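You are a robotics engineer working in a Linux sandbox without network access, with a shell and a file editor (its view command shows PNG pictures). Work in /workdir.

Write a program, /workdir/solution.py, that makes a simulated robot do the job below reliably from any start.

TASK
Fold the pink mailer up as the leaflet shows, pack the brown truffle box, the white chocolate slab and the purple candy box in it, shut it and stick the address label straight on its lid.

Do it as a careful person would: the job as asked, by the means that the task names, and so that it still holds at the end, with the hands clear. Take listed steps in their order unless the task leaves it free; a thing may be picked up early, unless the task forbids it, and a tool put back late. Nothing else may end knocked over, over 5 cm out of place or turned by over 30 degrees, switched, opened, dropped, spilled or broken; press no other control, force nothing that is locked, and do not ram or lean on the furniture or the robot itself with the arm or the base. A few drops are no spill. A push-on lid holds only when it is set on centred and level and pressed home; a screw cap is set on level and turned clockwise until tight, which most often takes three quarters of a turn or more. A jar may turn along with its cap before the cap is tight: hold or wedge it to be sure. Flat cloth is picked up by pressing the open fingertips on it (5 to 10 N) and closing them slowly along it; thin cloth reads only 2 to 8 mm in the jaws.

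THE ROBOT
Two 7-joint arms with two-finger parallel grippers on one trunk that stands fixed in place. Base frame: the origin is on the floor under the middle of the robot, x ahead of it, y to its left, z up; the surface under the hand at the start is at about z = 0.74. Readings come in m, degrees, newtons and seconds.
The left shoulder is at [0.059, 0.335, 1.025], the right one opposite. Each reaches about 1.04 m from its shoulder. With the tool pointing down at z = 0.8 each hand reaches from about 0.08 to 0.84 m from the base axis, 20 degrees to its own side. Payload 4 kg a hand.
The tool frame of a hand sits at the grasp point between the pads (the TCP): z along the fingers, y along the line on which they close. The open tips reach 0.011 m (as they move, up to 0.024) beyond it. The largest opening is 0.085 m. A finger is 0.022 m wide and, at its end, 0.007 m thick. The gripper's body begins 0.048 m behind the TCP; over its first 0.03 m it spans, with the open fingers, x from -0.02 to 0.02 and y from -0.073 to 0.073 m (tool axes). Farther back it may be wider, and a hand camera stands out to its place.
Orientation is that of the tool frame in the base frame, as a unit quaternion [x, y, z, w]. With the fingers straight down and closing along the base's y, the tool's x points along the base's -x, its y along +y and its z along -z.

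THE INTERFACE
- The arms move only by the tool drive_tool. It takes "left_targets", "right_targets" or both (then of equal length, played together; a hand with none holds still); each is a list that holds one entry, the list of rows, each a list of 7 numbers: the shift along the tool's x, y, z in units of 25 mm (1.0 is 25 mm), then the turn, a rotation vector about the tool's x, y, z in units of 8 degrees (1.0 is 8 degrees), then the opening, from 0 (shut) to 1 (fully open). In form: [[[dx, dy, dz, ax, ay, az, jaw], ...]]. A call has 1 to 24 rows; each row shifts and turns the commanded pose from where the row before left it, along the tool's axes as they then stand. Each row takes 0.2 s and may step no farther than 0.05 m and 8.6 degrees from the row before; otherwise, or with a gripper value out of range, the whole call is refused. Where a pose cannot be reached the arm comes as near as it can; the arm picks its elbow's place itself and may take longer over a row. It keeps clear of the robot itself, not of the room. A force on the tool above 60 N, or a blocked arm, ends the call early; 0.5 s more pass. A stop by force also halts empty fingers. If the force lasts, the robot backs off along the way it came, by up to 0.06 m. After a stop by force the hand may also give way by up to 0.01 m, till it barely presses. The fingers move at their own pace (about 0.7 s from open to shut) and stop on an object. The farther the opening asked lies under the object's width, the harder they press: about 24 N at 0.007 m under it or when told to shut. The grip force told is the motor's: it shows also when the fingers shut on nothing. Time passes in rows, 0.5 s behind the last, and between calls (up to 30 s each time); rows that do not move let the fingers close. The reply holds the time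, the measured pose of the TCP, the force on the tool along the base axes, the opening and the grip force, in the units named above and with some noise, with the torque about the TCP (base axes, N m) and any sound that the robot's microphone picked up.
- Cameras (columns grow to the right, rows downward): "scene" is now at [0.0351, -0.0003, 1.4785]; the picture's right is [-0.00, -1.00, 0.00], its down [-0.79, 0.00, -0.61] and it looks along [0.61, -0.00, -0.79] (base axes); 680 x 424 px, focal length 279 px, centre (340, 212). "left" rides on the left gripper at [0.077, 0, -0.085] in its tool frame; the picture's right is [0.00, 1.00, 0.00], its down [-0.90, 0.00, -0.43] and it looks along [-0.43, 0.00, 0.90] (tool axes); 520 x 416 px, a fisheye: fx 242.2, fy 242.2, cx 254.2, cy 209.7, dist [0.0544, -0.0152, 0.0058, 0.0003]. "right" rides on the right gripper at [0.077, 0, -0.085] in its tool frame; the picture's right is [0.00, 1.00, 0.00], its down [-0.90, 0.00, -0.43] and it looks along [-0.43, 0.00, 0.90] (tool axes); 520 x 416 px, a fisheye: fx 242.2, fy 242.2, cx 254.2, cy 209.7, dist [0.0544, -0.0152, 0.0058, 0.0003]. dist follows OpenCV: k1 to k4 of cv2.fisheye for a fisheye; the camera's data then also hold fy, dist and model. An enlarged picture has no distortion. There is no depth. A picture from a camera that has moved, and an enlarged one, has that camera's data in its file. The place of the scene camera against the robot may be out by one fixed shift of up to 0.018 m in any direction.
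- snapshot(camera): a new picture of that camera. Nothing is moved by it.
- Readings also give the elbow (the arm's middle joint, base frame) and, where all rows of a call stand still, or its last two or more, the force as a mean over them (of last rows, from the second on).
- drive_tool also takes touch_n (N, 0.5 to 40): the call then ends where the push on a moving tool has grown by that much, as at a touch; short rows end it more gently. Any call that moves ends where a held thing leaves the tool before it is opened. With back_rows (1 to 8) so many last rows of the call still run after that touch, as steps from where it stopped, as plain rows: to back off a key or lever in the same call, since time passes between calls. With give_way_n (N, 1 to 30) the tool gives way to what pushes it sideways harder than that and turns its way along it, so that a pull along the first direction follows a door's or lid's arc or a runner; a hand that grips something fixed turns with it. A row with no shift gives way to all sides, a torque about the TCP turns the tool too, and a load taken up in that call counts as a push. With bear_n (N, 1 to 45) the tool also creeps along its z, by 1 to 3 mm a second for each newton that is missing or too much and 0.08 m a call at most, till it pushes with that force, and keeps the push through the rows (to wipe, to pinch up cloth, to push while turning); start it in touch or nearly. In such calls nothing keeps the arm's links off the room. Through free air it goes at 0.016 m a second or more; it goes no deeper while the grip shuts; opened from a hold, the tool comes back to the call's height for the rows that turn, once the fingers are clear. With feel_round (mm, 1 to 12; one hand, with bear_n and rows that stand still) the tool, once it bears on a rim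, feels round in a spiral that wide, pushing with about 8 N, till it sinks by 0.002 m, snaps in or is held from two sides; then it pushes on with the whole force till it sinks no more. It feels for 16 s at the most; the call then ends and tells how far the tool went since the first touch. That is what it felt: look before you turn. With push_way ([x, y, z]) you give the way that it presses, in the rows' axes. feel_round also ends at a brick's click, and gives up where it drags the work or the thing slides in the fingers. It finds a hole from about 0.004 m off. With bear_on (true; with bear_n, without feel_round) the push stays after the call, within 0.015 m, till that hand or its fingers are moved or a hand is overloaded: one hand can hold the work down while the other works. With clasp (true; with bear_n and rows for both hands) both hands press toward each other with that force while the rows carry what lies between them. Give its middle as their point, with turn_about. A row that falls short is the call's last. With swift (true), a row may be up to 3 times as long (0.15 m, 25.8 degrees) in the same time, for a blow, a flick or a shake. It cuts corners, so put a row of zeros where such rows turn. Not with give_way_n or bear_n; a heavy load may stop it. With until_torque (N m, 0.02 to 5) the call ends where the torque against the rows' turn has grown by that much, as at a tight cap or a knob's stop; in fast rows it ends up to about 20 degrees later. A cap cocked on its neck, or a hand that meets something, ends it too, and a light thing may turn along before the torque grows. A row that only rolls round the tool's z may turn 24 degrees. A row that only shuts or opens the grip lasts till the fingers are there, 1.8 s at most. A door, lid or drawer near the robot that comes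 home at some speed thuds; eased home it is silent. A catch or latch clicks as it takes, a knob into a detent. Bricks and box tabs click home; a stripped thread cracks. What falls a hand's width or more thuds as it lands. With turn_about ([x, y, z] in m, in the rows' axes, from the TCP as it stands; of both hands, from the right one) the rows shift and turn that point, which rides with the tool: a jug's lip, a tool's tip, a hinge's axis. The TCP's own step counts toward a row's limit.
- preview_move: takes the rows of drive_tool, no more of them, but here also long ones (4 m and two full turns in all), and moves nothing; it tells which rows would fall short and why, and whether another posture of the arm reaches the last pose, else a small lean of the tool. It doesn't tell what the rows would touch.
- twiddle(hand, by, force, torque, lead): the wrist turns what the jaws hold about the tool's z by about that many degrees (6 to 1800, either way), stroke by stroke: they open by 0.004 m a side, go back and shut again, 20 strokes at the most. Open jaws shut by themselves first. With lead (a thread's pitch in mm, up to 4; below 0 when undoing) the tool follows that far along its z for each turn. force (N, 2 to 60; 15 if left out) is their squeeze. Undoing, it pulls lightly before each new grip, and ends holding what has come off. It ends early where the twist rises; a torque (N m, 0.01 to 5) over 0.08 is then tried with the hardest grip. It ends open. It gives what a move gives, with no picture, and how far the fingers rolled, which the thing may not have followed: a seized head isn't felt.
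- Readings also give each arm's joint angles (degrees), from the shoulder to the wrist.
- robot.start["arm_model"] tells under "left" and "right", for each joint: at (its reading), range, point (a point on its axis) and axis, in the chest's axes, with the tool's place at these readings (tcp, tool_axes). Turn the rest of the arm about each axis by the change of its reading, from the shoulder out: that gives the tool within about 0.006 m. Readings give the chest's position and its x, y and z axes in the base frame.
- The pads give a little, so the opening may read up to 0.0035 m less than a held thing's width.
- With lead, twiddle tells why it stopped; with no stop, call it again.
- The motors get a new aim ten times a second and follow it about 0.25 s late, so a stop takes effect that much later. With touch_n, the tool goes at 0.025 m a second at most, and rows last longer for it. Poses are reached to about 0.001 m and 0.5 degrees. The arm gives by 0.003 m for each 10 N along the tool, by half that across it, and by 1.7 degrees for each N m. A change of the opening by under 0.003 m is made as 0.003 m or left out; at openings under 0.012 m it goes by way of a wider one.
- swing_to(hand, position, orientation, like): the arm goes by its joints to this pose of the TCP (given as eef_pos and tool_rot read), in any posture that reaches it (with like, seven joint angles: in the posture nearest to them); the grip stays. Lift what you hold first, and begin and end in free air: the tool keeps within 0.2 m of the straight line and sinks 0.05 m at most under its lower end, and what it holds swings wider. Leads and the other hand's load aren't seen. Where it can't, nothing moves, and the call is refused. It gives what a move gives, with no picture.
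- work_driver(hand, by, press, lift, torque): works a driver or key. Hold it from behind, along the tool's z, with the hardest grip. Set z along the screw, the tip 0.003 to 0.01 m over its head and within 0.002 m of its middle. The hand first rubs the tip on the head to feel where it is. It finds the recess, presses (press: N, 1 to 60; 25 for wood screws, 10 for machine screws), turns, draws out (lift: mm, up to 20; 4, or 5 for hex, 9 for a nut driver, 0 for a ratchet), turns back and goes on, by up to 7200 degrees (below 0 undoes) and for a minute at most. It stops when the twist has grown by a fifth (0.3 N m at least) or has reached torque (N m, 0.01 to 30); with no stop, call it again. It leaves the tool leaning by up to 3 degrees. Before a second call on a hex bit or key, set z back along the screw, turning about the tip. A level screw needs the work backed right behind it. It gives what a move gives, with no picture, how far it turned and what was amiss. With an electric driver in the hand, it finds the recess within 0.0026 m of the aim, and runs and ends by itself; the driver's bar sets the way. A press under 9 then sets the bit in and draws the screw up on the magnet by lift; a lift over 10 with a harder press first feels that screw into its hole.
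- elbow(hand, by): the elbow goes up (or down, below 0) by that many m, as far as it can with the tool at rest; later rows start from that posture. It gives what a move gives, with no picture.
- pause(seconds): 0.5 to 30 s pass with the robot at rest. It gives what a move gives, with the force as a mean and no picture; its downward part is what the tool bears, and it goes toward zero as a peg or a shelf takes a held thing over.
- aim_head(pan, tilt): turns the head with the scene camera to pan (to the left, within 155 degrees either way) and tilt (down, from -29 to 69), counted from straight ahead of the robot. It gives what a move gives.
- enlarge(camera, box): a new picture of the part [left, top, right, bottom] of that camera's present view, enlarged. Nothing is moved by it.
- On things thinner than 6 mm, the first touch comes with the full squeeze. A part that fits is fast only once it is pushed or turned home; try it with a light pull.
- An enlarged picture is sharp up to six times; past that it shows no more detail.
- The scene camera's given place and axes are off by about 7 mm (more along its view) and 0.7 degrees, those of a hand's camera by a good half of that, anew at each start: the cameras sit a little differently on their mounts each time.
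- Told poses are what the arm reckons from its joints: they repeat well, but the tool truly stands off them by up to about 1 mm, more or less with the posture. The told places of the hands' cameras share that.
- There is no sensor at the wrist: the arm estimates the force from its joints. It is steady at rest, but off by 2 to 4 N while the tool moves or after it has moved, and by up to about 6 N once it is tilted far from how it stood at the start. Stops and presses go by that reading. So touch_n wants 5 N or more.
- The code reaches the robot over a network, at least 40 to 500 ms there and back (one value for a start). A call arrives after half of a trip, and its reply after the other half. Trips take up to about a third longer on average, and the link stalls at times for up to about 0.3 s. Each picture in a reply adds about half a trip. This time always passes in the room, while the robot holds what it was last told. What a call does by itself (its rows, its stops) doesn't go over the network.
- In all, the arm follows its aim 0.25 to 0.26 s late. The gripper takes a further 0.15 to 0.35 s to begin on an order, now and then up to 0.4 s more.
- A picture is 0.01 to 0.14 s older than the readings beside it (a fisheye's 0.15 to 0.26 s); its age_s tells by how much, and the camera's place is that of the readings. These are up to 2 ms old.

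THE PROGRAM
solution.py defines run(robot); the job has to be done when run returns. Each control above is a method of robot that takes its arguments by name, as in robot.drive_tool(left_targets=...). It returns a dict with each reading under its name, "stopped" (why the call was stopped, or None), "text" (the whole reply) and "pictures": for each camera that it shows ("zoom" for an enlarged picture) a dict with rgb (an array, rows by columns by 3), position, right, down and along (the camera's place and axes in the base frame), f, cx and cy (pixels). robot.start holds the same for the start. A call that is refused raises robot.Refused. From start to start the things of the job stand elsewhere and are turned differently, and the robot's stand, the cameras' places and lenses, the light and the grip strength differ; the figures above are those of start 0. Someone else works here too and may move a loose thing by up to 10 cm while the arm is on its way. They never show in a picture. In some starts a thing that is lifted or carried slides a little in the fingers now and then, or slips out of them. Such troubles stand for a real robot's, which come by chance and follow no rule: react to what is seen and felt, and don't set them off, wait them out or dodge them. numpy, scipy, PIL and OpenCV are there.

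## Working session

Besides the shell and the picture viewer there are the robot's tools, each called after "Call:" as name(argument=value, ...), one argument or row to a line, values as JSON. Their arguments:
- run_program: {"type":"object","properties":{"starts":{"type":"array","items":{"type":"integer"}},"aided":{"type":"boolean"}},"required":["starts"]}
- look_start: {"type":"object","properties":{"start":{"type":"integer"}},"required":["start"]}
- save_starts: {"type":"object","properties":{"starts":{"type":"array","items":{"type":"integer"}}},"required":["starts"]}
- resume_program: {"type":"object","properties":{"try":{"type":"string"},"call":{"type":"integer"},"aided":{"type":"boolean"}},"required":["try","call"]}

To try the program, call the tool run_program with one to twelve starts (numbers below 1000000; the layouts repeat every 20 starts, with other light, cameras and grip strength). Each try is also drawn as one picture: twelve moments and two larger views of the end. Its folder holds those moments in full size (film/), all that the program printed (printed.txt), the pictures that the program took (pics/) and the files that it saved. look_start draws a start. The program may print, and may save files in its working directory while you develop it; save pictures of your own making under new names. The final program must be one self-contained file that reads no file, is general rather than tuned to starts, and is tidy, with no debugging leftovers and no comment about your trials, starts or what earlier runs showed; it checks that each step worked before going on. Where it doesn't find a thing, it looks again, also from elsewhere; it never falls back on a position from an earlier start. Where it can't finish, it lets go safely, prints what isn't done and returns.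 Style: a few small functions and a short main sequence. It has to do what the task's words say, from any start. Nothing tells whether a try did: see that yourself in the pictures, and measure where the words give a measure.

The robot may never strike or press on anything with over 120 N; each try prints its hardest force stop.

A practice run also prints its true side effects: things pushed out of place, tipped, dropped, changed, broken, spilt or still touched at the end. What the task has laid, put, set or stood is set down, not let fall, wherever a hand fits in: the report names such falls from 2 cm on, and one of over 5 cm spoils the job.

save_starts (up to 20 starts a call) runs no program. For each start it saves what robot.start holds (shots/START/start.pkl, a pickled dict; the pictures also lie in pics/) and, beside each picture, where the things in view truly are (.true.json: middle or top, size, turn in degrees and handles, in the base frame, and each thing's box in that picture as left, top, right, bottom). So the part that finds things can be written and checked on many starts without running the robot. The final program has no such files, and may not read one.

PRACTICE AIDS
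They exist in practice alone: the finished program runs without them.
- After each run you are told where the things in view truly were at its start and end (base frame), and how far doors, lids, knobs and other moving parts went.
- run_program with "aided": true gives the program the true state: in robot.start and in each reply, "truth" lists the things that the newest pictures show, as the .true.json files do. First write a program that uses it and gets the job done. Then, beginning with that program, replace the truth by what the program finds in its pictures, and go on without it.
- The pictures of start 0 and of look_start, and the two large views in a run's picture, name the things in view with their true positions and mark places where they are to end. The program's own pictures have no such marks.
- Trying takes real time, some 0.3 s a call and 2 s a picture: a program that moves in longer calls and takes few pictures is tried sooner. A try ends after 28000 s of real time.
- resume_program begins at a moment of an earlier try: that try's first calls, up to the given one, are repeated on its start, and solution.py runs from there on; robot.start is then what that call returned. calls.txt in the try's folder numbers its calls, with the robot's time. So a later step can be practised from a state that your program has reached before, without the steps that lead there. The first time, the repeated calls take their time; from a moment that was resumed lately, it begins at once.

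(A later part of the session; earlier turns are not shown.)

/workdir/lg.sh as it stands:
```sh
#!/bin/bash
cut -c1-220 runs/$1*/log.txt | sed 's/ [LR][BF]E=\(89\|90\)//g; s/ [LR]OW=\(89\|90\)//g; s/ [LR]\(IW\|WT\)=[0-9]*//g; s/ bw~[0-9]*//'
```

```bash
cd /workdir && cat dev/fake.py dev/kin.py dev/layouts.py; cat dev/p.py dev/p8.py dev/p9.py
```

```text
"""Offline stand-in for the robot: kinematics, clearances, time. usage: python3 dev/fake.py starts [-v]"""
import sys,pickle,inspect,importlib.util,numpy as np
sys.path.insert(0,'/workdir/dev')
from scipy.spatial.transform import Rotation as Rot
import kin
from layouts import layout,ITEMS
V=lambda *a:np.array(a,float)
def rz(d): return Rot.from_euler('z',d,degrees=True).as_matrix()
def ry(d): return Rot.from_euler('y',d,degrees=True).as_matrix()
def ext(w): return float(np.interp(w,[0,.02,.034,.05,.065,.075,.085],[.024,.0238,.023,.0208,.0176,.0147,.011]))
_c={}
def hand_boxes(w):
    k=round(w,3)
    if k in _c: return _c[k]
    e=ext(w); f=w/0.085; B=[]
    def box(n,x0,x1,y0,y1,z0,z1): B.append((n,V((x0+x1)/2,(y0+y1)/2,(z0+z1)/2),np.eye(3),np.abs(V(x1-x0,y1-y0,z1-z0))/2))
    def link(hx,a,b,r):
        d=V(0,b[0]-a[0],b[1]-a[1]); L=np.linalg.norm(d); d/=L; x=V(1,0,0)
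        B.append(('link',V(0,(a[0]+b[0])/2,(a[1]+b[1])/2),np.stack([x,np.cross(d,x),d],1),V(hx,r,L/2+r)))
    for s in (1,-1):
        box('tip',-.011,.011,s*w/2,s*(w/2+.0065),e-.0375,e); box('tip',-.008,.008,s*w/2,s*(w/2+.0125),e-.04,e-.007)
        box('knuckle',-.014,.014,s*(w/2+.002),s*(w/2+.028),e-.054,e-.04)
        k2=(s*(.056+.009*f**.6),-.063-.025*f)
        link(.014,(s*(w/2+.024),e-.049),k2,.0065); link(.019,(s*(w/2+.0075),e-.044),(s*.013,-.079),.006); link(.008,k2,(s*.031,-.085),.007)
    box('palm',-.02,.02,-.04,.04,-.1,-.065); box('palm',-.015,.015,-.022,.022,-.07,-.049)
    for a in (0,45):
        B.append(('body',V(0,0,-.15),rz(a),V(.034,.034,.05))); B.append(('wrist',V(0,0,-.28),rz(a),V(.04,.04,.08)))
    box('block',-.056,-.03,-.016,.016,-.121,-.083); box('cam',.06,.097,-.014,.014,-.117,-.083); box('cam',.03,.07,-.006,.006,-.127,-.1); box('cam',.03,.078,-.046,.046,-.17,-.135)
    _c[k]=([b[0] for b in B],np.array([b[1] for b in B]),np.array([b[2] for b in B]),np.array([b[3] for b in B])); return _c[k]
_g=np.array([(x,y,z) for x in (-1,0,1) for y in (-1,0,1) for z in (-1,-.5,0,.5,1) if max(abs(x),abs(y),abs(z))==1],float)
def world(p,R,w):
    n,c,Q,s=hand_boxes(w); return n,p+c@R.T,R@Q,s
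def pts(B): n,c,Q,s=B; return c[:,None]+np.einsum('bij,bpj->bpi',Q,_g[None]*s[:,None])
def dist(B,P):
    """distance of every box to the nearest of the points"""
    n,c,Q,s=B; d=np.abs(np.einsum('bpi,bij->bpj',P[None]-c[:,None],Q))-s[:,None]
    return (np.linalg.norm(np.maximum(d,0),axis=2)+np.minimum(d.max(2),0)).min(1)
def one(c,size,yaw): return ['x'],V(*c)[None],rz(yaw)[None],V(*size)[None]/2
def gap(A,B):
    PA=pts(A); d=np.minimum(dist(A,pts(B).reshape(-1,3)),[dist(B,p).min() for p in PA]) if len(B[0])==1 else dist(A,pts(B).reshape(-1,3))
    i=d.argmin(); return d[i],A[0][i]
def poly_pts(poly,h=0.006):
    import cv2
    poly=np.array(poly,np.float32); lo,hi=poly.min(0),poly.max(0)
    P=[(x,y) for x in np.arange(lo[0],hi[0],0.011) for y in np.arange(lo[1],hi[1],0.011) if cv2.pointPolygonTest(poly,(float(x),float(y)),False)>0]
    for a,b in zip(poly,np.roll(poly,-1,0)):
        P+=list(np.linspace(a,b,int(np.linalg.norm(b-a)/h)+2))
    return np.c_[np.array(P),np.zeros(len(P))]
def rect(l,w): return [(0,-w),(l,-w),(l,w),(0,w)]
# name: parent, origin in parent, outward azimuth in parent, outline (x outward)
PAN={'FW':(None,(-.0565,0),180,rect(.0625,.09)),'BW':(None,(.0565,0),0,rect(.0635,.09)),'L':('BW',(.0635,0),0,rect(.109,.082)),'TF':('L',(.109,0),0,[(0,-.078),(.04,-.078),(.056,-.062),(.056,.062),(.04,.078),(0,.078)])}
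for c,s in (('L',1),('R',-1)):
    ear=lambda k:[(0,k*.0025),(.05,k*.0025),(.05,k*.0445),(.028,k*.058),(0,k*.0595)]
    PAN[c+'FE']=('FW',(0,-s*.09),-90*s,ear(s)); PAN[c+'BE']=('BW',(0,s*.09),90*s,ear(-s))
    PAN[c+'LW']=('L',(0,s*.082),90*s,[(0,-s*.002),(.035,-s*.022),(.053,-s*.048),(.053,-s*.084),(0,-s*.102)])
    PAN[c+'OW']=(None,(0,s*.093),90*s,rect(.063,.0565)); PAN[c+'WT']=(c+'OW',(.063,0),0,rect(.007,.054)); PAN[c+'IW']=(c+'WT',(.007,0),0,rect(.062,.052))
PP={k:poly_pts(v[3]) for k,v in PAN.items()}
def panels(origin,yaw,ang):
    T={None:(V(*origin)+(0,0,.0015),rz(yaw))}; out={}
    for k,(par,o,az,_) in PAN.items():
        p,R=T[par]; T[k]=(p+R@V(*o,0),R@rz(az)@ry(-ang.get(k,0))); out[k]=T[k][0]+PP[k]@T[k][1].T
    return out
class Refused(Exception): pass
class Fake:
    Refused=Refused; fake=True
    def __init__(s,n,verbose=False):
        s.start=pickle.load(open(f'/workdir/shots/{n%20}/start.pkl','rb')); s.T=layout(n%20); s.start['truth']=list(s.T.values()); s.v=verbose; s.n=n
        s.t=0; s.q={}; s.p={}; s.R={}; s.w={}; s.warn={}; s.pan={}; s.calls=0; s.off=set(); s.log=[]
        for h in ('left','right'):
            s.q[h]=V(*s.start[h+'_joint angles']); s.p[h]=V(*s.start[h+'_eef_pos']); s.R[h]=Rot.from_quat(s.start[h+'_tool_rot']).as_matrix(); s.w[h]=0.085
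        s.obs={k:one(s.T[k]['centre'],np.maximum(s.T[k]['size'],.002),s.T[k]['yaw']) for k in (*ITEMS,'label feeder','address label')}
        b=s.T['parcel board']['centre']; s.obs['leaflet']=one((b[0]+.29,b[1]-.03,.89),(.04,.36,.3),0)
    def expect(s,box,ang,skip=()):
        s.pan={k:v for k,v in panels(box.origin,box.yaw,ang).items() if k not in skip}
    def slide(s,places,shape):
        sh=np.array(shape)
        for k,B in s.obs.items():
            if k in s.off or k=='address label': continue
            P=pts(B).reshape(-1,3)
            for p in places:
                l=p.local(P)[:,None,:2]; s.flag(s.where(),'card-'+k,np.maximum(sh[:,:2]-l,l-sh[:,2:]).max(2).min()*1000,6)
    def where(s):
        f=[x for x in inspect.stack(0) if x.filename.endswith('solution.py') and x.function not in ('move','go','fly','grip','note','<listcomp>','run','<dictcomp>','<lambda>','expect_none','sweep','fold_box')]
        return '/'.join(f'{x.function}:{x.lineno}' for x in f[::-1][-2:]) or 'top:%d'%([x.lineno for x in inspect.stack(0) if x.function in ('run','fold_box')]+[0])[0]
    def flag(s,w,key,val,lim):
        if val<lim: s.warn[w,key]=min(val,s.warn.get((w,key),9e9))
    def reply(s):
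        r=dict(stopped=None,text='',clock=s.t,truth=list(s.T.values()),pictures={})
        for h in s.p:
            r.update({h+'_eef_pos':s.p[h].copy(),h+'_tool_rot':Rot.from_matrix(s.R[h]).as_quat(),h+'_contact_force':[0,0,20],h+'_moment':[0,0,0],h+'_gripper_width':max(s.w[h],.0095 if 'take_side' in s.where() else .04 if '_item' in s.where() else .003),h+'_joint angles':s.q[h].copy()})
        return r
    def pause(s,seconds): s.t+=seconds+.2; return s.reply()
    def snapshot(s,camera): r=s.reply(); r['pictures']={camera:s.start['pictures'][camera]}; s.t+=.3; return r
    def enlarge(s,camera,box): return s.reply()
    def swing_to(s,hand,position,orientation,like):
        s.p[hand]=V(*position); s.R[hand]=Rot.from_quat(orientation).as_matrix(); s.q[hand],e=kin.ik(hand,s.p[hand],s.R[hand],like); s.t+=3; s.flag(s.where(),'swing IK',-e*1000,-2); return s.reply()
    def aim_head(s,pan,tilt): return s.reply()
    def check(s,w,hands):
        W={h:world(s.p[h],s.R[h],s.w[h]) for h in s.p}
        if np.linalg.norm(s.p['left']-s.p['right'])<.45:
            d,n=gap(W['left'],W['right']); d2,n2=gap(W['right'],W['left']); s.flag(w,f'hands {n}/{n2}',min(d,d2)*1000,8)
        J={h:kin.fk(h,s.q[h])[2] for h in s.p}
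        seg=lambda h:np.vstack([np.linspace(J[h][3],J[h][5],8),np.linspace(J[h][5],J[h][6],4)])
        s.flag(w,'arms',np.linalg.norm(seg('left')[:,None]-seg('right')[None],axis=2).min()*1000,135)
        for h in hands:
            q=s.q[h]; lo,hi=np.array(kin.AM[h]['range']).T; m=np.minimum(q-lo,hi-q)
            s.flag(w,f'{h} j{m.argmin()+1} margin',m.min(),4); s.flag(w,f'{h} j2',q[1],8); s.flag(w,f'{h} j4',q[3],20)
            s.flag(w,f'{h} elbow z',J[h][3][2]*1000,900)
            P=pts(W[h]); z=P[:,:,2].min(1); body=[i for i,n in enumerate(W[h][0]) if n!='tip']
            s.flag(w,f'{h} low',(z[body].min()-.751)*1000,3)
            for k,B in s.obs.items():
                if k not in s.off and np.linalg.norm(B[1][0]-s.p[h])<.4:
                    d,n=gap(W[h],B); s.flag(w,f'{h} {n}-{k}',d*1000,10)
            for k,Pp in s.pan.items():
                if np.linalg.norm(Pp.mean(0)-s.p[h])<.3:
                    d=dist(W[h],Pp)-.0015
                    if np.ptp(Pp[:,2])<.001 and Pp[0,2]<.752: d=d+9*np.array([n=='tip' for n in W[h][0]])
                    i=d.argmin(); s.flag(w,f'{h} {W[h][0][i]}-{k}',d[i]*1000,2.5)
    def drive_tool(s,left_targets=None,right_targets=None,swift=False,touch_n=None,**o):
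        T={h:t[0] for h,t in (('left',left_targets),('right',right_targets)) if t}; w=s.where(); s.calls+=1
        n=len(next(iter(T.values()))); assert 1<=n<=24 and all(len(t)==n for t in T.values())
        for i in range(n):
            dt=.2; moved=[]
            for h,t in T.items():
                r=V(*t[i]); d=r[:3]*.025; a=r[3:6]*8; k=3 if swift else 1
                assert np.linalg.norm(d)<=.05*k+1e-9 and np.linalg.norm(a)<=8.6*k and 0<=r[6]<=1,(w,r)
                if np.abs(r[:6]).max()<1e-9:
                    if abs(r[6]*.085-s.w[h])>1e-4 and n==1: dt=.9
                    if abs(r[6]*.085-s.w[h])<1e-4: continue
                moved.append(h)
                s.p[h]=s.p[h]+s.R[h]@d; s.R[h]=s.R[h]@Rot.from_rotvec(a,degrees=True).as_matrix(); s.w[h]=r[6]*.085
                q,e=kin.ik(h,s.p[h],s.R[h],s.q[h],it=25); s.flag(w,f'{h} IK',-e*1000,-2)
                dt=max(dt,np.abs(q-s.q[h]).max()/60); s.q[h]=q
                if touch_n: dt=max(dt,np.linalg.norm(d)/.025)
            s.t+=dt
            if moved: s.check(w,moved)
        s.t+=.7; s.log.append((w,s.t,{h:s.q[h].round().astype(int).tolist() for h in T}))
        if s.v: print(s.calls,'%.0f'%s.t,*s.log[-1][::2])
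        return s.reply()
def go(n,verbose=False,path='/workdir/solution.py'):
    import io,contextlib
    sp=importlib.util.spec_from_file_location('solution',path); m=importlib.util.module_from_spec(sp); sp.loader.exec_module(m)
    r=Fake(n,verbose)
    with contextlib.redirect_stdout(sys.stdout if verbose else io.StringIO()): m.run(r)
    return r
def _job(n):
    r=go(n,'-v' in sys.argv); return n,r.t,r.warn
if __name__=='__main__':
    import multiprocessing as mp
    starts=range(20) if sys.argv[1]=='all' else [int(x) for x in sys.argv[1].split(',')]
    with mp.Pool(2) as pool: res=pool.map(_job,starts,1) if len(starts)>1 else [_job(starts[0])]
    print('time',[int(t) for n,t,w in res]); A={}
    import re
    for n,t,w in res:
        bad=0
        for (wh,k),v in w.items():
            A.setdefault((wh if '-l' in sys.argv else re.sub(r':\d+','',wh),k),{}).setdefault(n,[]).append((v,wh))
            bad+='IK' in k and v<-60 or 'j2' in k and v<-20
            if bad>1: break
    for (w,k),l in list(A.items())[:40]:
        o=sorted((min(v),n) for n,v in l.items())
        print(o[0][0][1],'|',k,'%.0f'%o[0][0][0],[n for v,n in o] if len(l)<len(res) else 'ALL')
import pickle, numpy as np
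from scipy.spatial.transform import Rotation as Rot
AM=pickle.load(open('/workdir/shots/0/start.pkl','rb'))['arm_model']
CH=np.array([0,0,1.0249])
def rod(a,t):
    K=np.array([[0,-a[2],a[1]],[a[2],0,-a[0]],[-a[1],a[0],0]]); return np.eye(3)+np.sin(t)*K+(1-np.cos(t))*K@K
def fk(h,q):
    m=AM[h]; R=np.eye(3); t=np.zeros(3); P=[];A=[]
    for p,a,q0,qi in zip(np.array(m['point']),np.array(m['axis']),m['at'],q):
        a=a/np.linalg.norm(a); P.append(R@p+t+CH); A.append(R@a)
        Q=rod(a,np.radians(qi-q0)); t=t+R@(p-Q@p); R=R@Q
    return R@np.array(m['tcp'])+t+CH, R@np.array(m['tool_axes']).T, np.array(P), np.array(A)
def ik(h,p,R,q,it=60,null=True):
    q=np.array(q,float); lo,hi=np.array(AM[h]['range']).T
    for _ in range(it):
        c,Rc,P,A=fk(h,q)
        e=np.r_[p-c,0.3*Rot.from_matrix(R@Rc.T).as_rotvec()]
        J=np.vstack([np.cross(A,c-P).T,0.3*A.T])
        Ji=J.T@np.linalg.inv(J@J.T+1e-4*np.eye(6)); d=Ji@e
        if null:
            m=np.minimum(q-lo,hi-q); g=np.where(m<25,(25-m)/25,0)*np.sign((lo+hi)/2-q)*0.05
            d+=(np.eye(7)-Ji@J)@g
        q=np.clip(q+np.degrees(d*min(1,0.2/(np.abs(d).max()+1e-9))),lo,hi)
        if np.linalg.norm(e)<2e-4 and _>3: break
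    return q,np.linalg.norm(e)
import json,numpy as np
ITEMS=('brown truffle box','white chocolate slab','purple candy box')
def layout(s):
    T={}
    for c in ('scene','left','right'):
        for t in json.load(open(f'/workdir/shots/{s}/pics/000_{c}.true.json'))['things']: T[t['name']]=t
    m=T['pink mailer']; a=np.radians(m['yaw']+90)
    if 'parcel board' not in T:
        b=np.array(T['address label']['centre'][:2])+(0.047,0.32) if 'address label' in T else np.array(m['centre'][:2])+0.03*np.array([np.cos(a),np.sin(a)])
        T['parcel board']=dict(name='parcel board',centre=[*b,0.744],size=[0.8,0.46,0.008],yaw=-90.0,guess=1)
    b=np.array(T['parcel board']['centre'][:2])
    T.setdefault('label feeder',dict(name='label feeder',centre=[b[0]+.011,b[1]-.32,0.785],size=[0.12,0.118,0.075],yaw=-90.0))
    T.setdefault('address label',dict(name='address label',centre=[b[0]-.047,b[1]-.32,0.824],size=[0.07,0.05,0.0],yaw=-90.0))
    return T
if __name__=='__main__':
  for s in range(20):
    T=layout(s); b=np.array(T['parcel board']['centre'][:2]); m=T['pink mailer']
    print(s,b.round(3),'?'*('guess' in T['parcel board']),'yaw',(m['yaw']+90+180)%360-180,np.round(np.array(m['centre'][:2])-b,3),[ (np.round(np.array(T[n]['centre'][:2])-b,2).tolist(),int(T[n]['yaw'])) for n in ITEMS if n in T])
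import pickle,sys,time,glob
sys.path.insert(0,'/workdir/dev')
for f in ('a_motion','b_shape','c_see'): exec(open(f'/workdir/src/{f}.py').read())
from layouts import layout
def load(run,tag): return pickle.load(open(f'/workdir/runs/{run}/view_{tag}.pkl','rb'))
def tbox(T): m=T['pink mailer']; return Frame((*m['centre'][:2],.748),m['yaw']+90)
def err(b,T): t=tbox(T); return '%5.1f %5.1f %5.1f'%(*(t.local(b.origin)*1000)[:2],wrap(b.yaw-t.yaw))
def overlay(view,box,angles,k=2,span=3):
    im=cv2.resize(view.pic['rgb'],None,fx=k,fy=k,interpolation=cv2.INTER_CUBIC)[:,:,::-1].copy(); F=faces(box,angles,view.eye)
    found,n,seen,_=card_edges(view,F,span); P=view.pixels(np.vstack(F))
    for p in P: cv2.circle(im,tuple(((p+.5)*k-.5).round().astype(int)),0,(255,0,0),-1)
    for i,q,nn in zip(found,seen,n):
        d=(q-P[i])@nn; cv2.line(im,tuple(((P[i]+.5)*k-.5).round().astype(int)),tuple(((P[i]+5*d*nn+.5)*k-.5).round().astype(int)),(0,120,0) if d>0 else (0,0,255),1)
    return im
__name__='x'; exec(open('/workdir/dev/p5.py').read())
SIDES={f'{h} {k}':(a,0) for h in HANDS for k,a in (('outer',90),('rim',88),('inner',92),('front ear',90),('back ear',90))}
OPENB={**SIDES,'front':(89.5,0),'back':(89.5,0),'lid':(0,3),'flap':(11,6)}
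SHUT={**OPENB,'lid':(91,0),'flap':(90,0),'left wing':(92,0),'right wing':(92,0)}
rng=np.random.default_rng(0); ims=[]
def test(run,tag,folds,mrun=None,show=False):
    d=load(run,tag); v=View(d['pic'],mount(mrun or run)); T=d['T']; t=tbox(T); s=int(run.split('start')[1])
    board=Frame((*layout(s)['parcel board']['centre'][:2],.748),0); o=[]
    t0=time.time()
    for g in (t,Frame(t.origin+(*rng.normal(0,.006,2),0),t.yaw+rng.normal(0,3)),search_mailer(v,board,folds)[0]):
        b,a,q=fit_mailer([v],g,folds); o.append('%s q%.2f'%(err(b,T),q))
    print(run,'%-7s'%tag,' | '.join(o),'init',err(g,T),{k:round(x) for k,x in a.items() if folds[k][1]},'%.1fs'%(time.time()-t0))
    if show: ims.append(overlay(v,b,a)[:700])
for s in (11,19,4,18):
    r=f'040_start{s}'
    test(r,'turned',{'front':(57,8)})
    for tag in ('open','held1','packed'): test(r,tag,OPENB,show=s==19 and tag!='packed')
test('042_start11','shut',SHUT,'040_start11',True); test('044_start11','labelled',SHUT,'040_start11')
test('037_start4','eared',{'front':(90,2),'back':(90,6),'lid':(0,2),'flap':(11,6),'left front ear':(88,5),'left back ear':(88,5),'right front ear':(0,10),'right back ear':(0,10)},show=True)
cv2.imwrite('pics/a.png',np.vstack([np.hstack(ims[:2]),np.hstack(ims[2:4])]))
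__name__='x'; exec(open('/workdir/dev/p5.py').read())
def rep(r,F,per): return ' '.join('[%.3f %.0f,%.0f,%.1f]'%(m,*(F.local(f.origin)*1000)[:2],wrap(f.yaw-F.yaw,per)) for m,f in r[:2])
ims=[]
for run in ('037_start11','037_start19','037_start4','037_start3','040_start18'):
    for tag in ('feeder','wide','blank'):
        if tag=='feeder' and run[:3]=='040': continue
        d=load(run,tag); v=View(d['pic'],mount(run) if tag!='feeder' else np.zeros(6)); T=layout(int(run.split('start')[1]))
        print(run,'%-6s'%tag,'%-50s'%rep(find_block(v,v.dark,FEEDER,.748),Frame(T['label feeder']['centre'],0),90),rep(find_block(v,v.pink,(.046,.066,0),.8235),Frame(T['address label']['centre'],0),180))
for n in [*range(20),*range(100,120)]:
    st=pickle.load(open(f'shots/{n}/start.pkl','rb')); T=layout(n%20); v=View(st['pictures']['right'],np.zeros(6)); F=Frame(T['label feeder']['centre'],0)
    u=v.pixels(F.origin)
    if 40<u[0]<480 and u[1]<225:
        print(n,u.round(),rep(find_block(v,v.dark,FEEDER,.748),F,90)); im=v.pic['rgb'][:,:,::-1].copy(); im[v.dark]=(0,0,255); ims.append(im[:300])
d=load('042_start11','label'); v=View(d['pic'],np.zeros(6)); F=Frame(d['T']['address label']['centre'],d['T']['address label']['yaw']+90)
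for s in ((.046,.066,0),(.045,.065,0),(.047,.067,0)): print(s,rep(find_block(v,v.pink,s,.8235),F,180))
im=v.pic['rgb'][:,:,::-1].copy(); im[v.pink]=(0,0,255); ims.insert(0,im[:300])
d=load('044_start11','labelled'); v=View(d['pic'],mount('040_start11')); F=Frame(d['T']['address label']['centre'],d['T']['address label']['yaw']+90)
print(rep(find_block(v,v.white,(.05,.07,0),.748+HEIGHT),F,180))
im=v.pic['rgb'][:,:,::-1].copy(); im[v.white]=(0,0,255); ims.insert(0,im[:300])
ims=ims[:12]; cv2.imwrite('pics/a.png',np.vstack([np.hstack(ims[i:i+3]) for i in range(0,len(ims)-2,3)]))
```

```bash
cd /workdir && ./lg.sh 040_start19 | head -120; echo ------; ./lg.sh 044 | head -80; ls runs/044*/ runs/040_start19
```

```text
lift     t28 l -72,28,45 F-12,-2,8 w52.1 r 20,26,10 F3,-8,30 w0.0 | d0,0,1 y0 BW=0 FW=46
pinch    t33 l -65,28,36 F1,3,3 w2.8 r 20,26,10 F3,-8,30 w0.0 | d0,0,1 y0 BW=0 FW=75
way [(0.584, -0.041, -48), (0.54, -0.16, 60)]
turned   t44 l 91,-176,97 F-0,-1,-1 w30.1 | d79,-102,1 y119 BW=-0 FW=58
lift     t53 l 239,49,41 F10,-2,5 w51.5 r -15,150,7 F-5,6,37 w0.0 | d-1,0,2 y0 BW=-0 FW=58 TF=47
pinch    t56 l 242,51,22 F-2,-2,1 w2.8 r -14,149,7 F-4,5,36 w0.0 | d-1,-1,2 y0 FW=58 L=3 TF=44
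swing    t61 l 25,52,200 F1,-1,-1 w2.8 r -14,149,7 F-3,5,36 w0.0 | d-1,0,9 y0 BW=95 FW=58 LOW=-6 L=6
rest1    t68 l 225,51,96 F1,-2,-0 w0.0 r -13,149,7 F-2,4,35 w0.0 | d-1,-1,2 y-1 BW=44 FW=58 TF=11
peak     t72 l 15,51,31 F14,10,26 w0.0 r -13,148,7 F-1,3,35 w0.0 | d-2,-1,1 y-1 BW=145 FW=57 LBE=-15
held     t78 l 9,50,18 F6,6,21 w0.0 r -13,148,7 F-1,3,35 w0.0 | d-2,-1,1 y-1 BW=162 FW=51 LBE=-76
rest     t81 l 135,52,81 F0,-1,-1 w0.0 r -13,148,7 F-1,3,35 w0.0 | d-2,-1,2 y-1 BW=93 LBE=-37 TF=11
pinch    t90 r -74,-49,35 F1,-1,1 w2.8 | d1,-1,1 y0 BW=90 FW=62 RBE=-37
way [(0.532, -0.145, 47), (0.5, -0.125, 3)]
carried  t94 r -72,62,40 F-2,-5,22 w3.1 | d0,43,1 y-54 BW=83 FW=89 RBE=-37
ear      t101 l 39,52,21 F0,1,-0 w0.0 | d0,0,2 y-1 BW=80 FW=89 LBE=165
ear      t110 l -30,57,20 F2,-0,1 w0.0 | d0,0,2 y-1 BW=80 FW=89 LFE=158
eared    t114 l -0,149,51 F1,-0,-0 w0.0 | d0,0,2 y-1 FW=89 LFE=88
lift     t119 l -20,179,48 F-3,13,12 w51.5 r -58,-47,40 F2,-5,22 w3.1 | d0,0,1 y0 FW=89 LFE=88
pinch    t123 l -20,181,27 F2,-4,0 w2.8 r -58,-47,40 F2,-5,22 w3.1 | d0,0,2 y0 BW=80 FW=89 LFE=88 LOW=4
up       t128 l -20,134,91 F-1,-1,-1 w30.1 | d0,0,1 y0 FW=89 LFE=88 LOW=54
outer    t135 l -20,122,68 F1,-0,0 w49.9 | d0,0,1 y0 FW=89 LOW=87
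down     t138 l -20,77,16 F-1,0,4 w35.3 | d0,0,1 y0 BW=81 FW=89
squeeze  t141 l -20,90,22 F-1,2,-6 w9.3 | d0,0,2 y0 tilt1 BW=81 FW=89
palm     t148 l 30,90,19 F-6,5,48 w9.6 | d0,0,1 y0 BW=82 FW=89
palm     t151 l 30,90,17 F-8,6,45 w9.6 | d0,1,1 y0 BW=82 FW=89
palm     t154 l 30,90,18 F-7,7,48 w10.5 | d0,1,1 y0 BW=83 FW=89
NOTE t157 heard: click, click []
palm     t157 l 30,90,17 F-7,6,45 w9.6 | d0,1,1 y0 BW=83 FW=89
astride  t161 l -26,91,27 F-1,2,0 w9.6 r -57,-46,39 F1,-3,22 w2.8 | d0,1,1 y0 BW=88 FW=89
way [(0.502, -0.081, 0), (0.5, -0.035, -3)]
carried  t168 l -15,180,27 F-2,-3,16 w9.6 r -40,-180,130 F2,0,0 w0.0 | d2,87,2 y-6 BW=88 FW=89
ear      t174 r 39,-53,20 F-2,-2,0 w0.0 | d-0,1,2 y0 tilt1 BW=88 FW=89 RBE=168
ear      t184 r -29,-57,19 F2,-1,-1 w0.0 | d1,1,2 y0 FW=89 RBE=92 RFE=157
eared    t188 r 1,-150,50 F1,-1,-1 w0.0 | d1,1,2 y0 RBE=92 RFE=88
lift     t194 l -26,93,27 F-2,-0,17 w9.6 r -19,-178,46 F-1,-12,8 w52.1 | d-0,3,1 y0 FW=89 RFE=88
pinch    t198 l -26,92,27 F-2,-1,16 w9.6 r -20,-181,27 F0,7,-0 w3.1 | d-1,2,1 y0 FW=89 RFE=88
up       t204 r -20,-134,90 F-0,2,-0 w30.1 | d-0,2,2 y0 FW=89 ROW=52
outer    t210 r -20,-122,67 F-0,-1,-2 w49.6 | d0,0,2 y0 RBE=92 ROW=88
down     t214 r -20,-79,15 F-1,3,1 w34.7 | d0,0,2 y0 RBE=91
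squeeze  t216 r -19,-90,22 F-1,-1,-2 w9.3 | d0,0,1 y0
NOTE t222 heard: click, click []
palm     t222 r 30,-89,16 F-9,-8,51 w11.2 | d0,-1,1 y0
end      t235 l -40,179,130 F1,-2,1 w0.0 r 51,-279,222 F1,2,-2 w0.0 | d0,1,1 y0 FW=89 TF=11
open     t238 l 16,2,184 F-1,0,-0 w85.3 r 50,-279,222 F1,1,-2 w0.0 | d0,1,1 y0 BW=89 FW=89 TF=11
took     t243 l 150,302,6 F-1,-2,0 w40.0 | d0,1,1 y0 TF=11
set      t250 l 5,-19,13 F-1,0,8 w40.0 | d0,0,1 y0 BW=89 FW=89
items [('truffle', 4, -56, 11, -1, 0), ('chocolate', -54, 328, 7, 63, 0), ('candy', 246, 380, 8, -31, 0)] box [0. 0. 1.] 0.0
took     t264 l -54,327,7 F-2,-2,1 w39.1 | d0,0,1 y0 TF=11
set      t272 l 6,17,10 F-1,-0,2 w39.1 | d0,0,1 y0 BW=89 FW=89
items [('truffle', 4, -56, 11, -1, 0), ('chocolate', 9, 56, 10, -6, 0), ('candy', 246, 380, 8, -31, 0)] box [0. 0. 1.] 0.0
took     t286 | d0,0,1 y0 TF=11
set      t295 l 5,-0,9 F-0,-0,2 w41.8 | d0,0,1 y0 BW=89 FW=89
items [('truffle', 4, -58, 11, -1, 0), ('chocolate', 9, 57, 10, -6, 0), ('candy', 5, 0, 11, 0, 0)] box [0. 0. 1.] 0.0
packed   t301 l 16,3,185 F-0,-2,0 w84.9 r 50,-280,222 F4,2,1 w0.0 | d0,0,1 y0 BW=89 FW=89 TF=11
items [('truffle', 4, -58, 11, -1, 0), ('chocolate', 9, 57, 10, -6, 0), ('candy', 5, 0, 11, 0, 0)] box [0. 0. 1.] 0.0
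------
on slab  t325 l -1,58,22 F-3,2,15 w0.0 r 47,-282,221 F0,0,0 w0.0 | d0,0,1 y0 BW=89 FW=90
items [('truffle', 2, -57, 11, -1, 0), ('chocolate', 8, 38, 10, -4, 0), ('candy', 4, -3, 11, -4, 0)] box [0. 0. 1.] 0.0
dragged  t329 l -2,31,149 F0,0,-1 w0.0 r 47,-282,221 F2,-1,0 w0.0 | d0,0,1 y0 BW=89 FW=90 TF=12
flap     t335 l 101,126,129 F1,0,-1 w49.9 r 55,0,193 F-0,-2,15 w2.9 | d0,0,1 y0 BW=90 TF=11
w45      t337 l 61,116,129 F4,2,-2 w49.6 r 55,1,193 F-1,-2,14 w2.9 | d0,0,1 y0 BW=90 LLW=41 TF=11
w105     t338 l 42,78,129 F3,2,-2 w49.9 r 55,1,193 F-0,-3,15 w2.9 | d0,0,1 y0 BW=90 FW=90 LLW=102 TF=11
clamped  t341 l 55,63,131 F2,-1,7 w6.1 r 54,1,193 F2,-1,14 w3.2 | d0,0,2 y0 BW=90 FW=90 LLW=172 TF=11
let go   t343 l 55,63,131 F2,-1,8 w6.1 r 44,-21,244 F1,-0,1 w30.1 | d1,0,2 y0 BW=90 FW=90 LLW=172 TF=11
frest    t350 l 55,63,131 F2,-1,7 w6.1 r 43,43,211 F0,-2,-0 w0.0 | d1,0,1 y1 BW=90 FW=90 LLW=172 TF=55
r45      t354 l 54,63,131 F-0,-0,8 w6.1 r 37,-117,131 F5,-2,0 w0.0 | d-1,1,1 y0 LLW=172 RLW=40 TF=55
r112     t356 l 55,63,131 F0,0,8 w6.1 r 21,-75,132 F3,-3,0 w0.0 | d0,0,2 y0 LLW=172 RLW=113 TF=55
lowered  t362 l 6,66,110 F4,0,4 w6.1 r -20,-81,80 F3,-2,2 w0.0 | d4,3,2 y2 LLW=172 L=46 RLW=98
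at flap  t366 l 5,65,110 F5,-1,4 w6.1 r -54,43,168 F-1,-4,3 w0.0 | d4,3,1 y2 BW=91 FW=90 LLW=172 L=46 TF=55
f120     t368 l 7,65,109 F4,-2,4 w6.1 r -46,43,101 F-4,-0,4 w0.0 | d5,2,2 y3 BW=91 FW=90 LLW=172 L=46 TF=114
in       t370 l -6,65,89 F6,-3,4 w6.1 r -57,42,77 F0,-1,2 w0.0 | d7,4,2 y4 BW=91 FW=90 LLW=172 L=67 TF=104
on top   t372 l -7,66,87 F2,0,3 w6.1 r -26,-3,103 F3,0,6 w0.0 | d6,4,1 y4 FW=89 LLW=172 L=68 RLW=88 TF=104
out      t374 l -33,109,94 F3,-0,0 w12.0 r -26,-5,102 F2,-2,4 w0.0 | d5,6,1 y4 FW=89 LLW=104 L=69 RLW=89 TF=104
80       t378 l -2,181,158 F0,1,0 w11.5 r -32,-4,83 F4,-1,5 w0.0 | d5,6,1 y4 FW=89 LLW=103 L=79 RLW=89 TF=99
90       t380 l -2,181,158 F0,1,0 w11.5 r -33,-4,68 F2,-1,5 w0.0 | d5,6,1 y4 FW=89 LLW=103 L=88 RLW=89 TF=92
pressed  t382 l -2,181,158 F0,1,0 w11.5 r -32,-4,62 F4,-1,8 w0.0 | d5,6,1 y4 FW=89 LLW=103 L=91 RLW=89 TF=88
shut     t384 l -2,181,158 F0,-0,1 w11.5 r -33,-4,148 F2,-1,1 w0.0 | d5,6,1 y4 FW=89 LLW=103 L=91 RLW=89 TF=88
  label round t389 [ 0.   0.  -0.5] yaw 0.0 tilt 0 [0.823, 0.824] True R [-20. -23.  -1.] [ 2. -0.  2.] w20.0 feeder [0.472, -0.44, 0.785]
  label pinched t392 [0.  1.  1.5] yaw 0.0 tilt 0 [0.823, 0.827] True R [-21. -23.   2.] [ 3. -2.  8.] w0.8 feeder [0.472, -0.44, 0.785]
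  label (-0.003, 0, 0.005) t393 [-4.   0.   2.5] yaw 0.0 tilt 2 [0.823, 0.829] True R [-24. -24.   3.] [ 4. -1.  3.] w0.3 feeder [0.472, -0.44, 0.785]
  label (-0.01, 0, 0.012) t394 [-11.    0.    5.5] yaw 0.0 tilt 10 [0.823, 0.836] True R [-31. -23.  10.] [ 4. -3.  2.] w0.3 feeder [0.472, -0.44, 0.785]
  label (-0.02, 0, 0.025) t395 [-20.   -1.   16.5] yaw 0.0 tilt 15 [0.83, 0.85] True R [-41. -23.  24.] [ 4. -1. -0.] w0.3 feeder [0.472, -0.44, 0.785]
  label (-0.03, 0, 0.05) t396 [-31.   -1.   41.5] yaw 0.0 tilt 14 [0.855, 0.874] True R [-50. -23.  48.] [ 3. -1. -0.] w0.3 feeder [0.472, -0.44, 0.785]
  label over t401 [-1.6 -5.1 44.2] yaw 2.0 tilt 32 [0.838, 0.88] True R [-21. -24.  59.] [ 1. -1.  3.] w0.3 feeder [0.472, -0.44, 0.785]
  label up0.030 t403 [-0.5 -3.2 16.2] yaw 1.0 tilt 29 [0.813, 0.85] True R [-20. -23.  29.] [ 2. -1.  2.] w0.3 feeder [0.472, -0.44, 0.785]
  label up0.018 t404 [-0.3 -1.2 10.2] yaw 1.0 tilt 19 [0.812, 0.838] True R [-20. -23.  18.] [4. 0. 4.] w0.3 feeder [0.472, -0.44, 0.785]
  label up0.009 t405 [-0.3 -0.2  6.2] yaw 1.0 tilt 9 [0.812, 0.829] True R [-20. -23.   9.] [ 0. -2.  4.] w0.3 feeder [0.472, -0.44, 0.785]
  label pressed t409 [-0.3 -0.2  5.2] yaw 1.0 tilt 13 [0.811, 0.829] True R [-20. -23.   9.] [ 1. -1.  3.] w0.3 feeder [0.472, -0.44, 0.785]
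pressed  t409 l 0,7,65 F0,2,8 w0.0 r -18,-41,76 F1,-1,3 w0.3 | d0,1,1 y0 BW=91 LLW=103 L=92 RLW=89 TF=88
  label opened t410 [-0.3 -0.2  4.2] yaw 1.0 tilt 15 [0.811, 0.828] True R [-20. -23.  12.] [2. 0. 0.] w8.0 feeder [0.472, -0.44, 0.785]
  label back0.008 t412 [-0.3 -1.2  3.2] yaw 1.0 tilt 11 [0.811, 0.825] True R [-20. -31.  11.] [-0.  1.  1.] w8.0 feeder [0.472, -0.44, 0.785]
  label back0.018 t413 [-0.4 -2.2 -1.8] yaw 1.0 tilt 4 [0.811, 0.815] True R [-21. -41.  12.] [3. 2. 2.] w8.0 feeder [0.472, -0.44, 0.785]
  label back0.040 t414 [-0.4 -2.2 -1.8] yaw 1.0 tilt 4 [0.811, 0.815] True R [-20. -63.  12.] [2. 1. 1.] w8.0 feeder [0.472, -0.44, 0.785]
  label wiped t419 [-0.4 -2.2 -2.8] yaw 1.0 tilt 2 [0.811, 0.814] True R [ -20. -150.   80.] [2. 0. 2.] w8.0 feeder [0.472, -0.44, 0.785]
  label end t421 [-0.4 -2.2 -2.8] yaw 1.0 tilt 2 [0.811, 0.814] True R [ -20. -150.   80.] [ 1. -1.  2.] w8.0 feeder [0.472, -0.44, 0.785]
end      t421 l 29,7,143 F-1,-1,0 w85.1 r -18,-168,147 F1,-1,2 w8.0 | d0,0,1 y0 BW=91 FW=89 LLW=103 L=92 RLW=89 TF=88
runs/040_start19:
aims.txt
calls.txt
film
film.png
joints.txt
log.txt
pics
printed.txt
solution.py
view_blank.pkl
view_held0.pkl
view_held1.pkl
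view_held2.pkl
view_item0.pkl
view_item1.pkl
view_item2.pkl
view_open.pkl
view_packed.pkl
view_scene.pkl
view_turned.pkl
view_wide.pkl

runs/044_start11/:
aims.txt
calls.txt
film
film.png
joints.txt
log.txt
pics
printed.txt
solution.py
view_labelled.pkl
```

```bash
cd /workdir && cat dev/p5.py dev/sheet.py; head -30 runs/040_start19/calls.txt; cat runs/040_start18/printed.txt | head -20; python3 dev/layouts.py
```

```text
exec(open('/workdir/dev/p.py').read())
N={'brown truffle box':('brown',(.09,.04,.019)),'white chocolate slab':('teal',(.028,.04,.016)),'purple candy box':('purple',(.06,.042,.019))}
MT={}
def mount(run):
    if run not in MT:
        D=[load(run,t) for t in ('wide','blank')]; M=np.zeros(6); fit_mailer([View(d['pic'],M) for d in D],tbox(D[0]['T']),{},M); MT[run]=M
    return MT[run]
if __name__=='__main__':
  for s in (11,19,4,18):
    run=f'040_start{s}'; M=mount(run)
    V=[View(load(run,t)['pic'],M) for t in ('wide','blank')]
    print(s,'board',np.round((find_board(V[:1],.748).origin-layout(s)['parcel board']['centre'])*1000),np.round((find_board(V,.748).origin-layout(s)['parcel board']['centre'])*1000))
    for tag in ('wide','blank','item0','item1','item2','packed'):
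        d=load(run,tag); v=View(d['pic'],M); o=[]
        for n,(c,size) in N.items():
            t=d['T'][n]; z=t['centre'][2]-t['size'][2]/2; z=.751 if z>.7495 else .748; r=find_block(v,getattr(v,c),size,z)
            F=Frame(t['centre'],t['yaw'])
            o.append('%-44s'%(' '.join('[%.3f %.0f,%.0f,%.0f]'%(m,*(F.local(f.origin)*1000)[:2],wrap(f.yaw-F.yaw,180)) for m,f in r[:2])))
        print('  %-6s'%tag,*o)
import sys,glob,cv2,numpy as np
d=sorted(glob.glob('runs/*'))[-1] if len(sys.argv)<2 or sys.argv[1]=='-' else sorted(glob.glob('runs/'+sys.argv[1]+'*'))[-1]
f=[x for x in sorted(glob.glob(d+'/pics/*.png')) if '/000_' not in x]
sel=sys.argv[2] if len(sys.argv)>2 else '1:'
f=eval('f['+sel+']') if ':' in sel else [f[int(i)] for i in sel.split(',')]
cols=int(sys.argv[3]) if len(sys.argv)>3 else 3
w=int(sys.argv[4]) if len(sys.argv)>4 else 440; h=int(w*0.66)
ims=[]
for x in f:
    im=cv2.imread(x); k=min(w/im.shape[1],h/im.shape[0]); im=cv2.resize(im,None,fx=k,fy=k,interpolation=cv2.INTER_AREA)
    o=np.zeros((h,w,3),np.uint8); o[:im.shape[0],:im.shape[1]]=im[:h,:w]
    cv2.putText(o,x.split('/')[-1][:-4],(3,14),0,0.5,(0,255,255),1); ims.append(o)
while len(ims)%cols: ims.append(np.zeros((h,w,3),np.uint8))
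cv2.imwrite('pics/s.png',np.vstack([np.hstack(ims[i:i+cols]) for i in range(0,len(ims),cols)]))
print(d,len(f))
1 1.1 s pause
2 1.2 s snapshot
3 7.4 s swing_to
4 13.2 s swing_to
5 13.3 s snapshot
6 16.5 s drive_tool
7 16.7 s snapshot
8 20.9 s drive_tool
9 21.0 s snapshot
10 22.9 s drive_tool
11 24.1 s drive_tool
12 25.4 s drive_tool
13 28.2 s drive_tool
14 32.6 s drive_tool
15 34.6 s drive_tool
16 40.4 s drive_tool
17 43.6 s drive_tool
18 45.0 s drive_tool
19 45.1 s snapshot
20 47.2 s drive_tool
21 48.5 s drive_tool
22 49.7 s drive_tool
23 52.6 s drive_tool
24 56.4 s drive_tool
25 61.4 s drive_tool
26 65.4 s drive_tool
27 67.7 s drive_tool
28 72.4 s drive_tool
29 77.8 s drive_tool
30 81.2 s drive_tool
0 [ 0.61 -0.07] ? yaw 0.0 [-0.095  0.   ] [([-0.09, 0.35], -104), ([0.13, 0.26], -23), ([0.13, 0.35], 39)]
1 [ 0.51 -0.02]  yaw -131.0 [0.002 0.014] [([-0.18, 0.29], -128), ([-0.05, 0.27], -139), ([0.08, 0.36], 131)]
2 [ 0.61 -0.07]  yaw 0.0 [-0.095  0.   ] [([-0.02, 0.32], 85), ([-0.19, 0.31], -162), ([0.12, 0.3], -26)]
3 [ 0.51 -0.12]  yaw 0.0 [-0.095  0.   ] [([-0.17, 0.29], 94), ([0.12, 0.3], 21), ([-0.09, 0.37], 91)]
4 [ 0.56 -0.02]  yaw 0.0 [-0.095  0.   ] [([-0.03, 0.34], -133), ([0.13, 0.25], 98), ([0.08, 0.38], 137)]
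5 [ 0.51 -0.02]  yaw 35.0 [-0.066  0.016] [([-0.17, 0.32], 160), ([-0.02, 0.36], 120), ([0.1, 0.36], 141)]
6 [ 0.51 -0.02]  yaw 0.0 [-0.095  0.   ] [([0.14, 0.35], 59), ([-0.0, 0.34], 74), ([-0.11, 0.39], -123)]
7 [ 0.51 -0.02]  yaw 0.0 [-0.095  0.   ] [([-0.17, 0.36], -25), ([-0.03, 0.37], 89), ([-0.02, 0.28], -34)]
8 [0.56 0.03] ? yaw 19.0 [-0.079 -0.017] [([-0.09, 0.39], -83), ([-0.02, 0.31], -94), ([0.09, 0.35], -51)]
9 [ 0.56 -0.02]  yaw 90.0 [-0.011 -0.031] [([0.08, 0.36], 98), ([-0.08, 0.33], -105), ([-0.19, 0.28], 17)]
10 [ 0.56 -0.02]  yaw 0.0 [-0.095  0.   ] [([-0.06, 0.36], -109), ([0.04, 0.3], 13), ([-0.19, 0.33], 60)]
11 [ 0.46 -0.12]  yaw 40.0 [-0.034 -0.023] [([-0.02, 0.38], 51), ([-0.17, 0.38], -83), ([0.14, 0.28], 147)]
12 [0.51 0.03]  yaw 0.0 [-0.095  0.   ] [([-0.16, 0.3], -172), ([0.02, 0.3], 127), ([0.12, 0.36], -67)]
13 [0.568 0.029] ? yaw -14.0 [-0.075  0.005] [([-0.16, 0.29], -84), ([-0.08, 0.37], 102), ([0.01, 0.33], -116)]
14 [ 0.46 -0.07]  yaw 20.0 [-0.067  0.   ] [([-0.16, 0.29], 148), ([-0.01, 0.28], 161), ([0.09, 0.38], 22)]
15 [ 0.564 -0.006]  yaw -11.0 [-0.051  0.001] [([-0.0, 0.29], 8), ([0.09, 0.34], -84), ([-0.2, 0.32], -38)]
16 [ 0.61 -0.02] ? yaw 0.0 [-0.095  0.   ] [([-0.13, 0.38], 15), ([-0.14, 0.28], -88), ([0.15, 0.28], 23)]
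17 [ 0.51 -0.02]  yaw 59.0 [-0.001 -0.022] [([-0.13, 0.25], 97), ([-0.03, 0.38], 67), ([0.08, 0.36], 38)]
18 [ 0.51 -0.02]  yaw 0.0 [-0.095  0.   ] [([0.08, 0.28], -90), ([0.04, 0.38], -143), ([0.14, 0.25], 101)]
19 [ 0.61 -0.12]  yaw -60.0 [-0.021  0.092] [([0.01, 0.3], -171), ([-0.19, 0.33], 63), ([0.11, 0.38], 149)]
```

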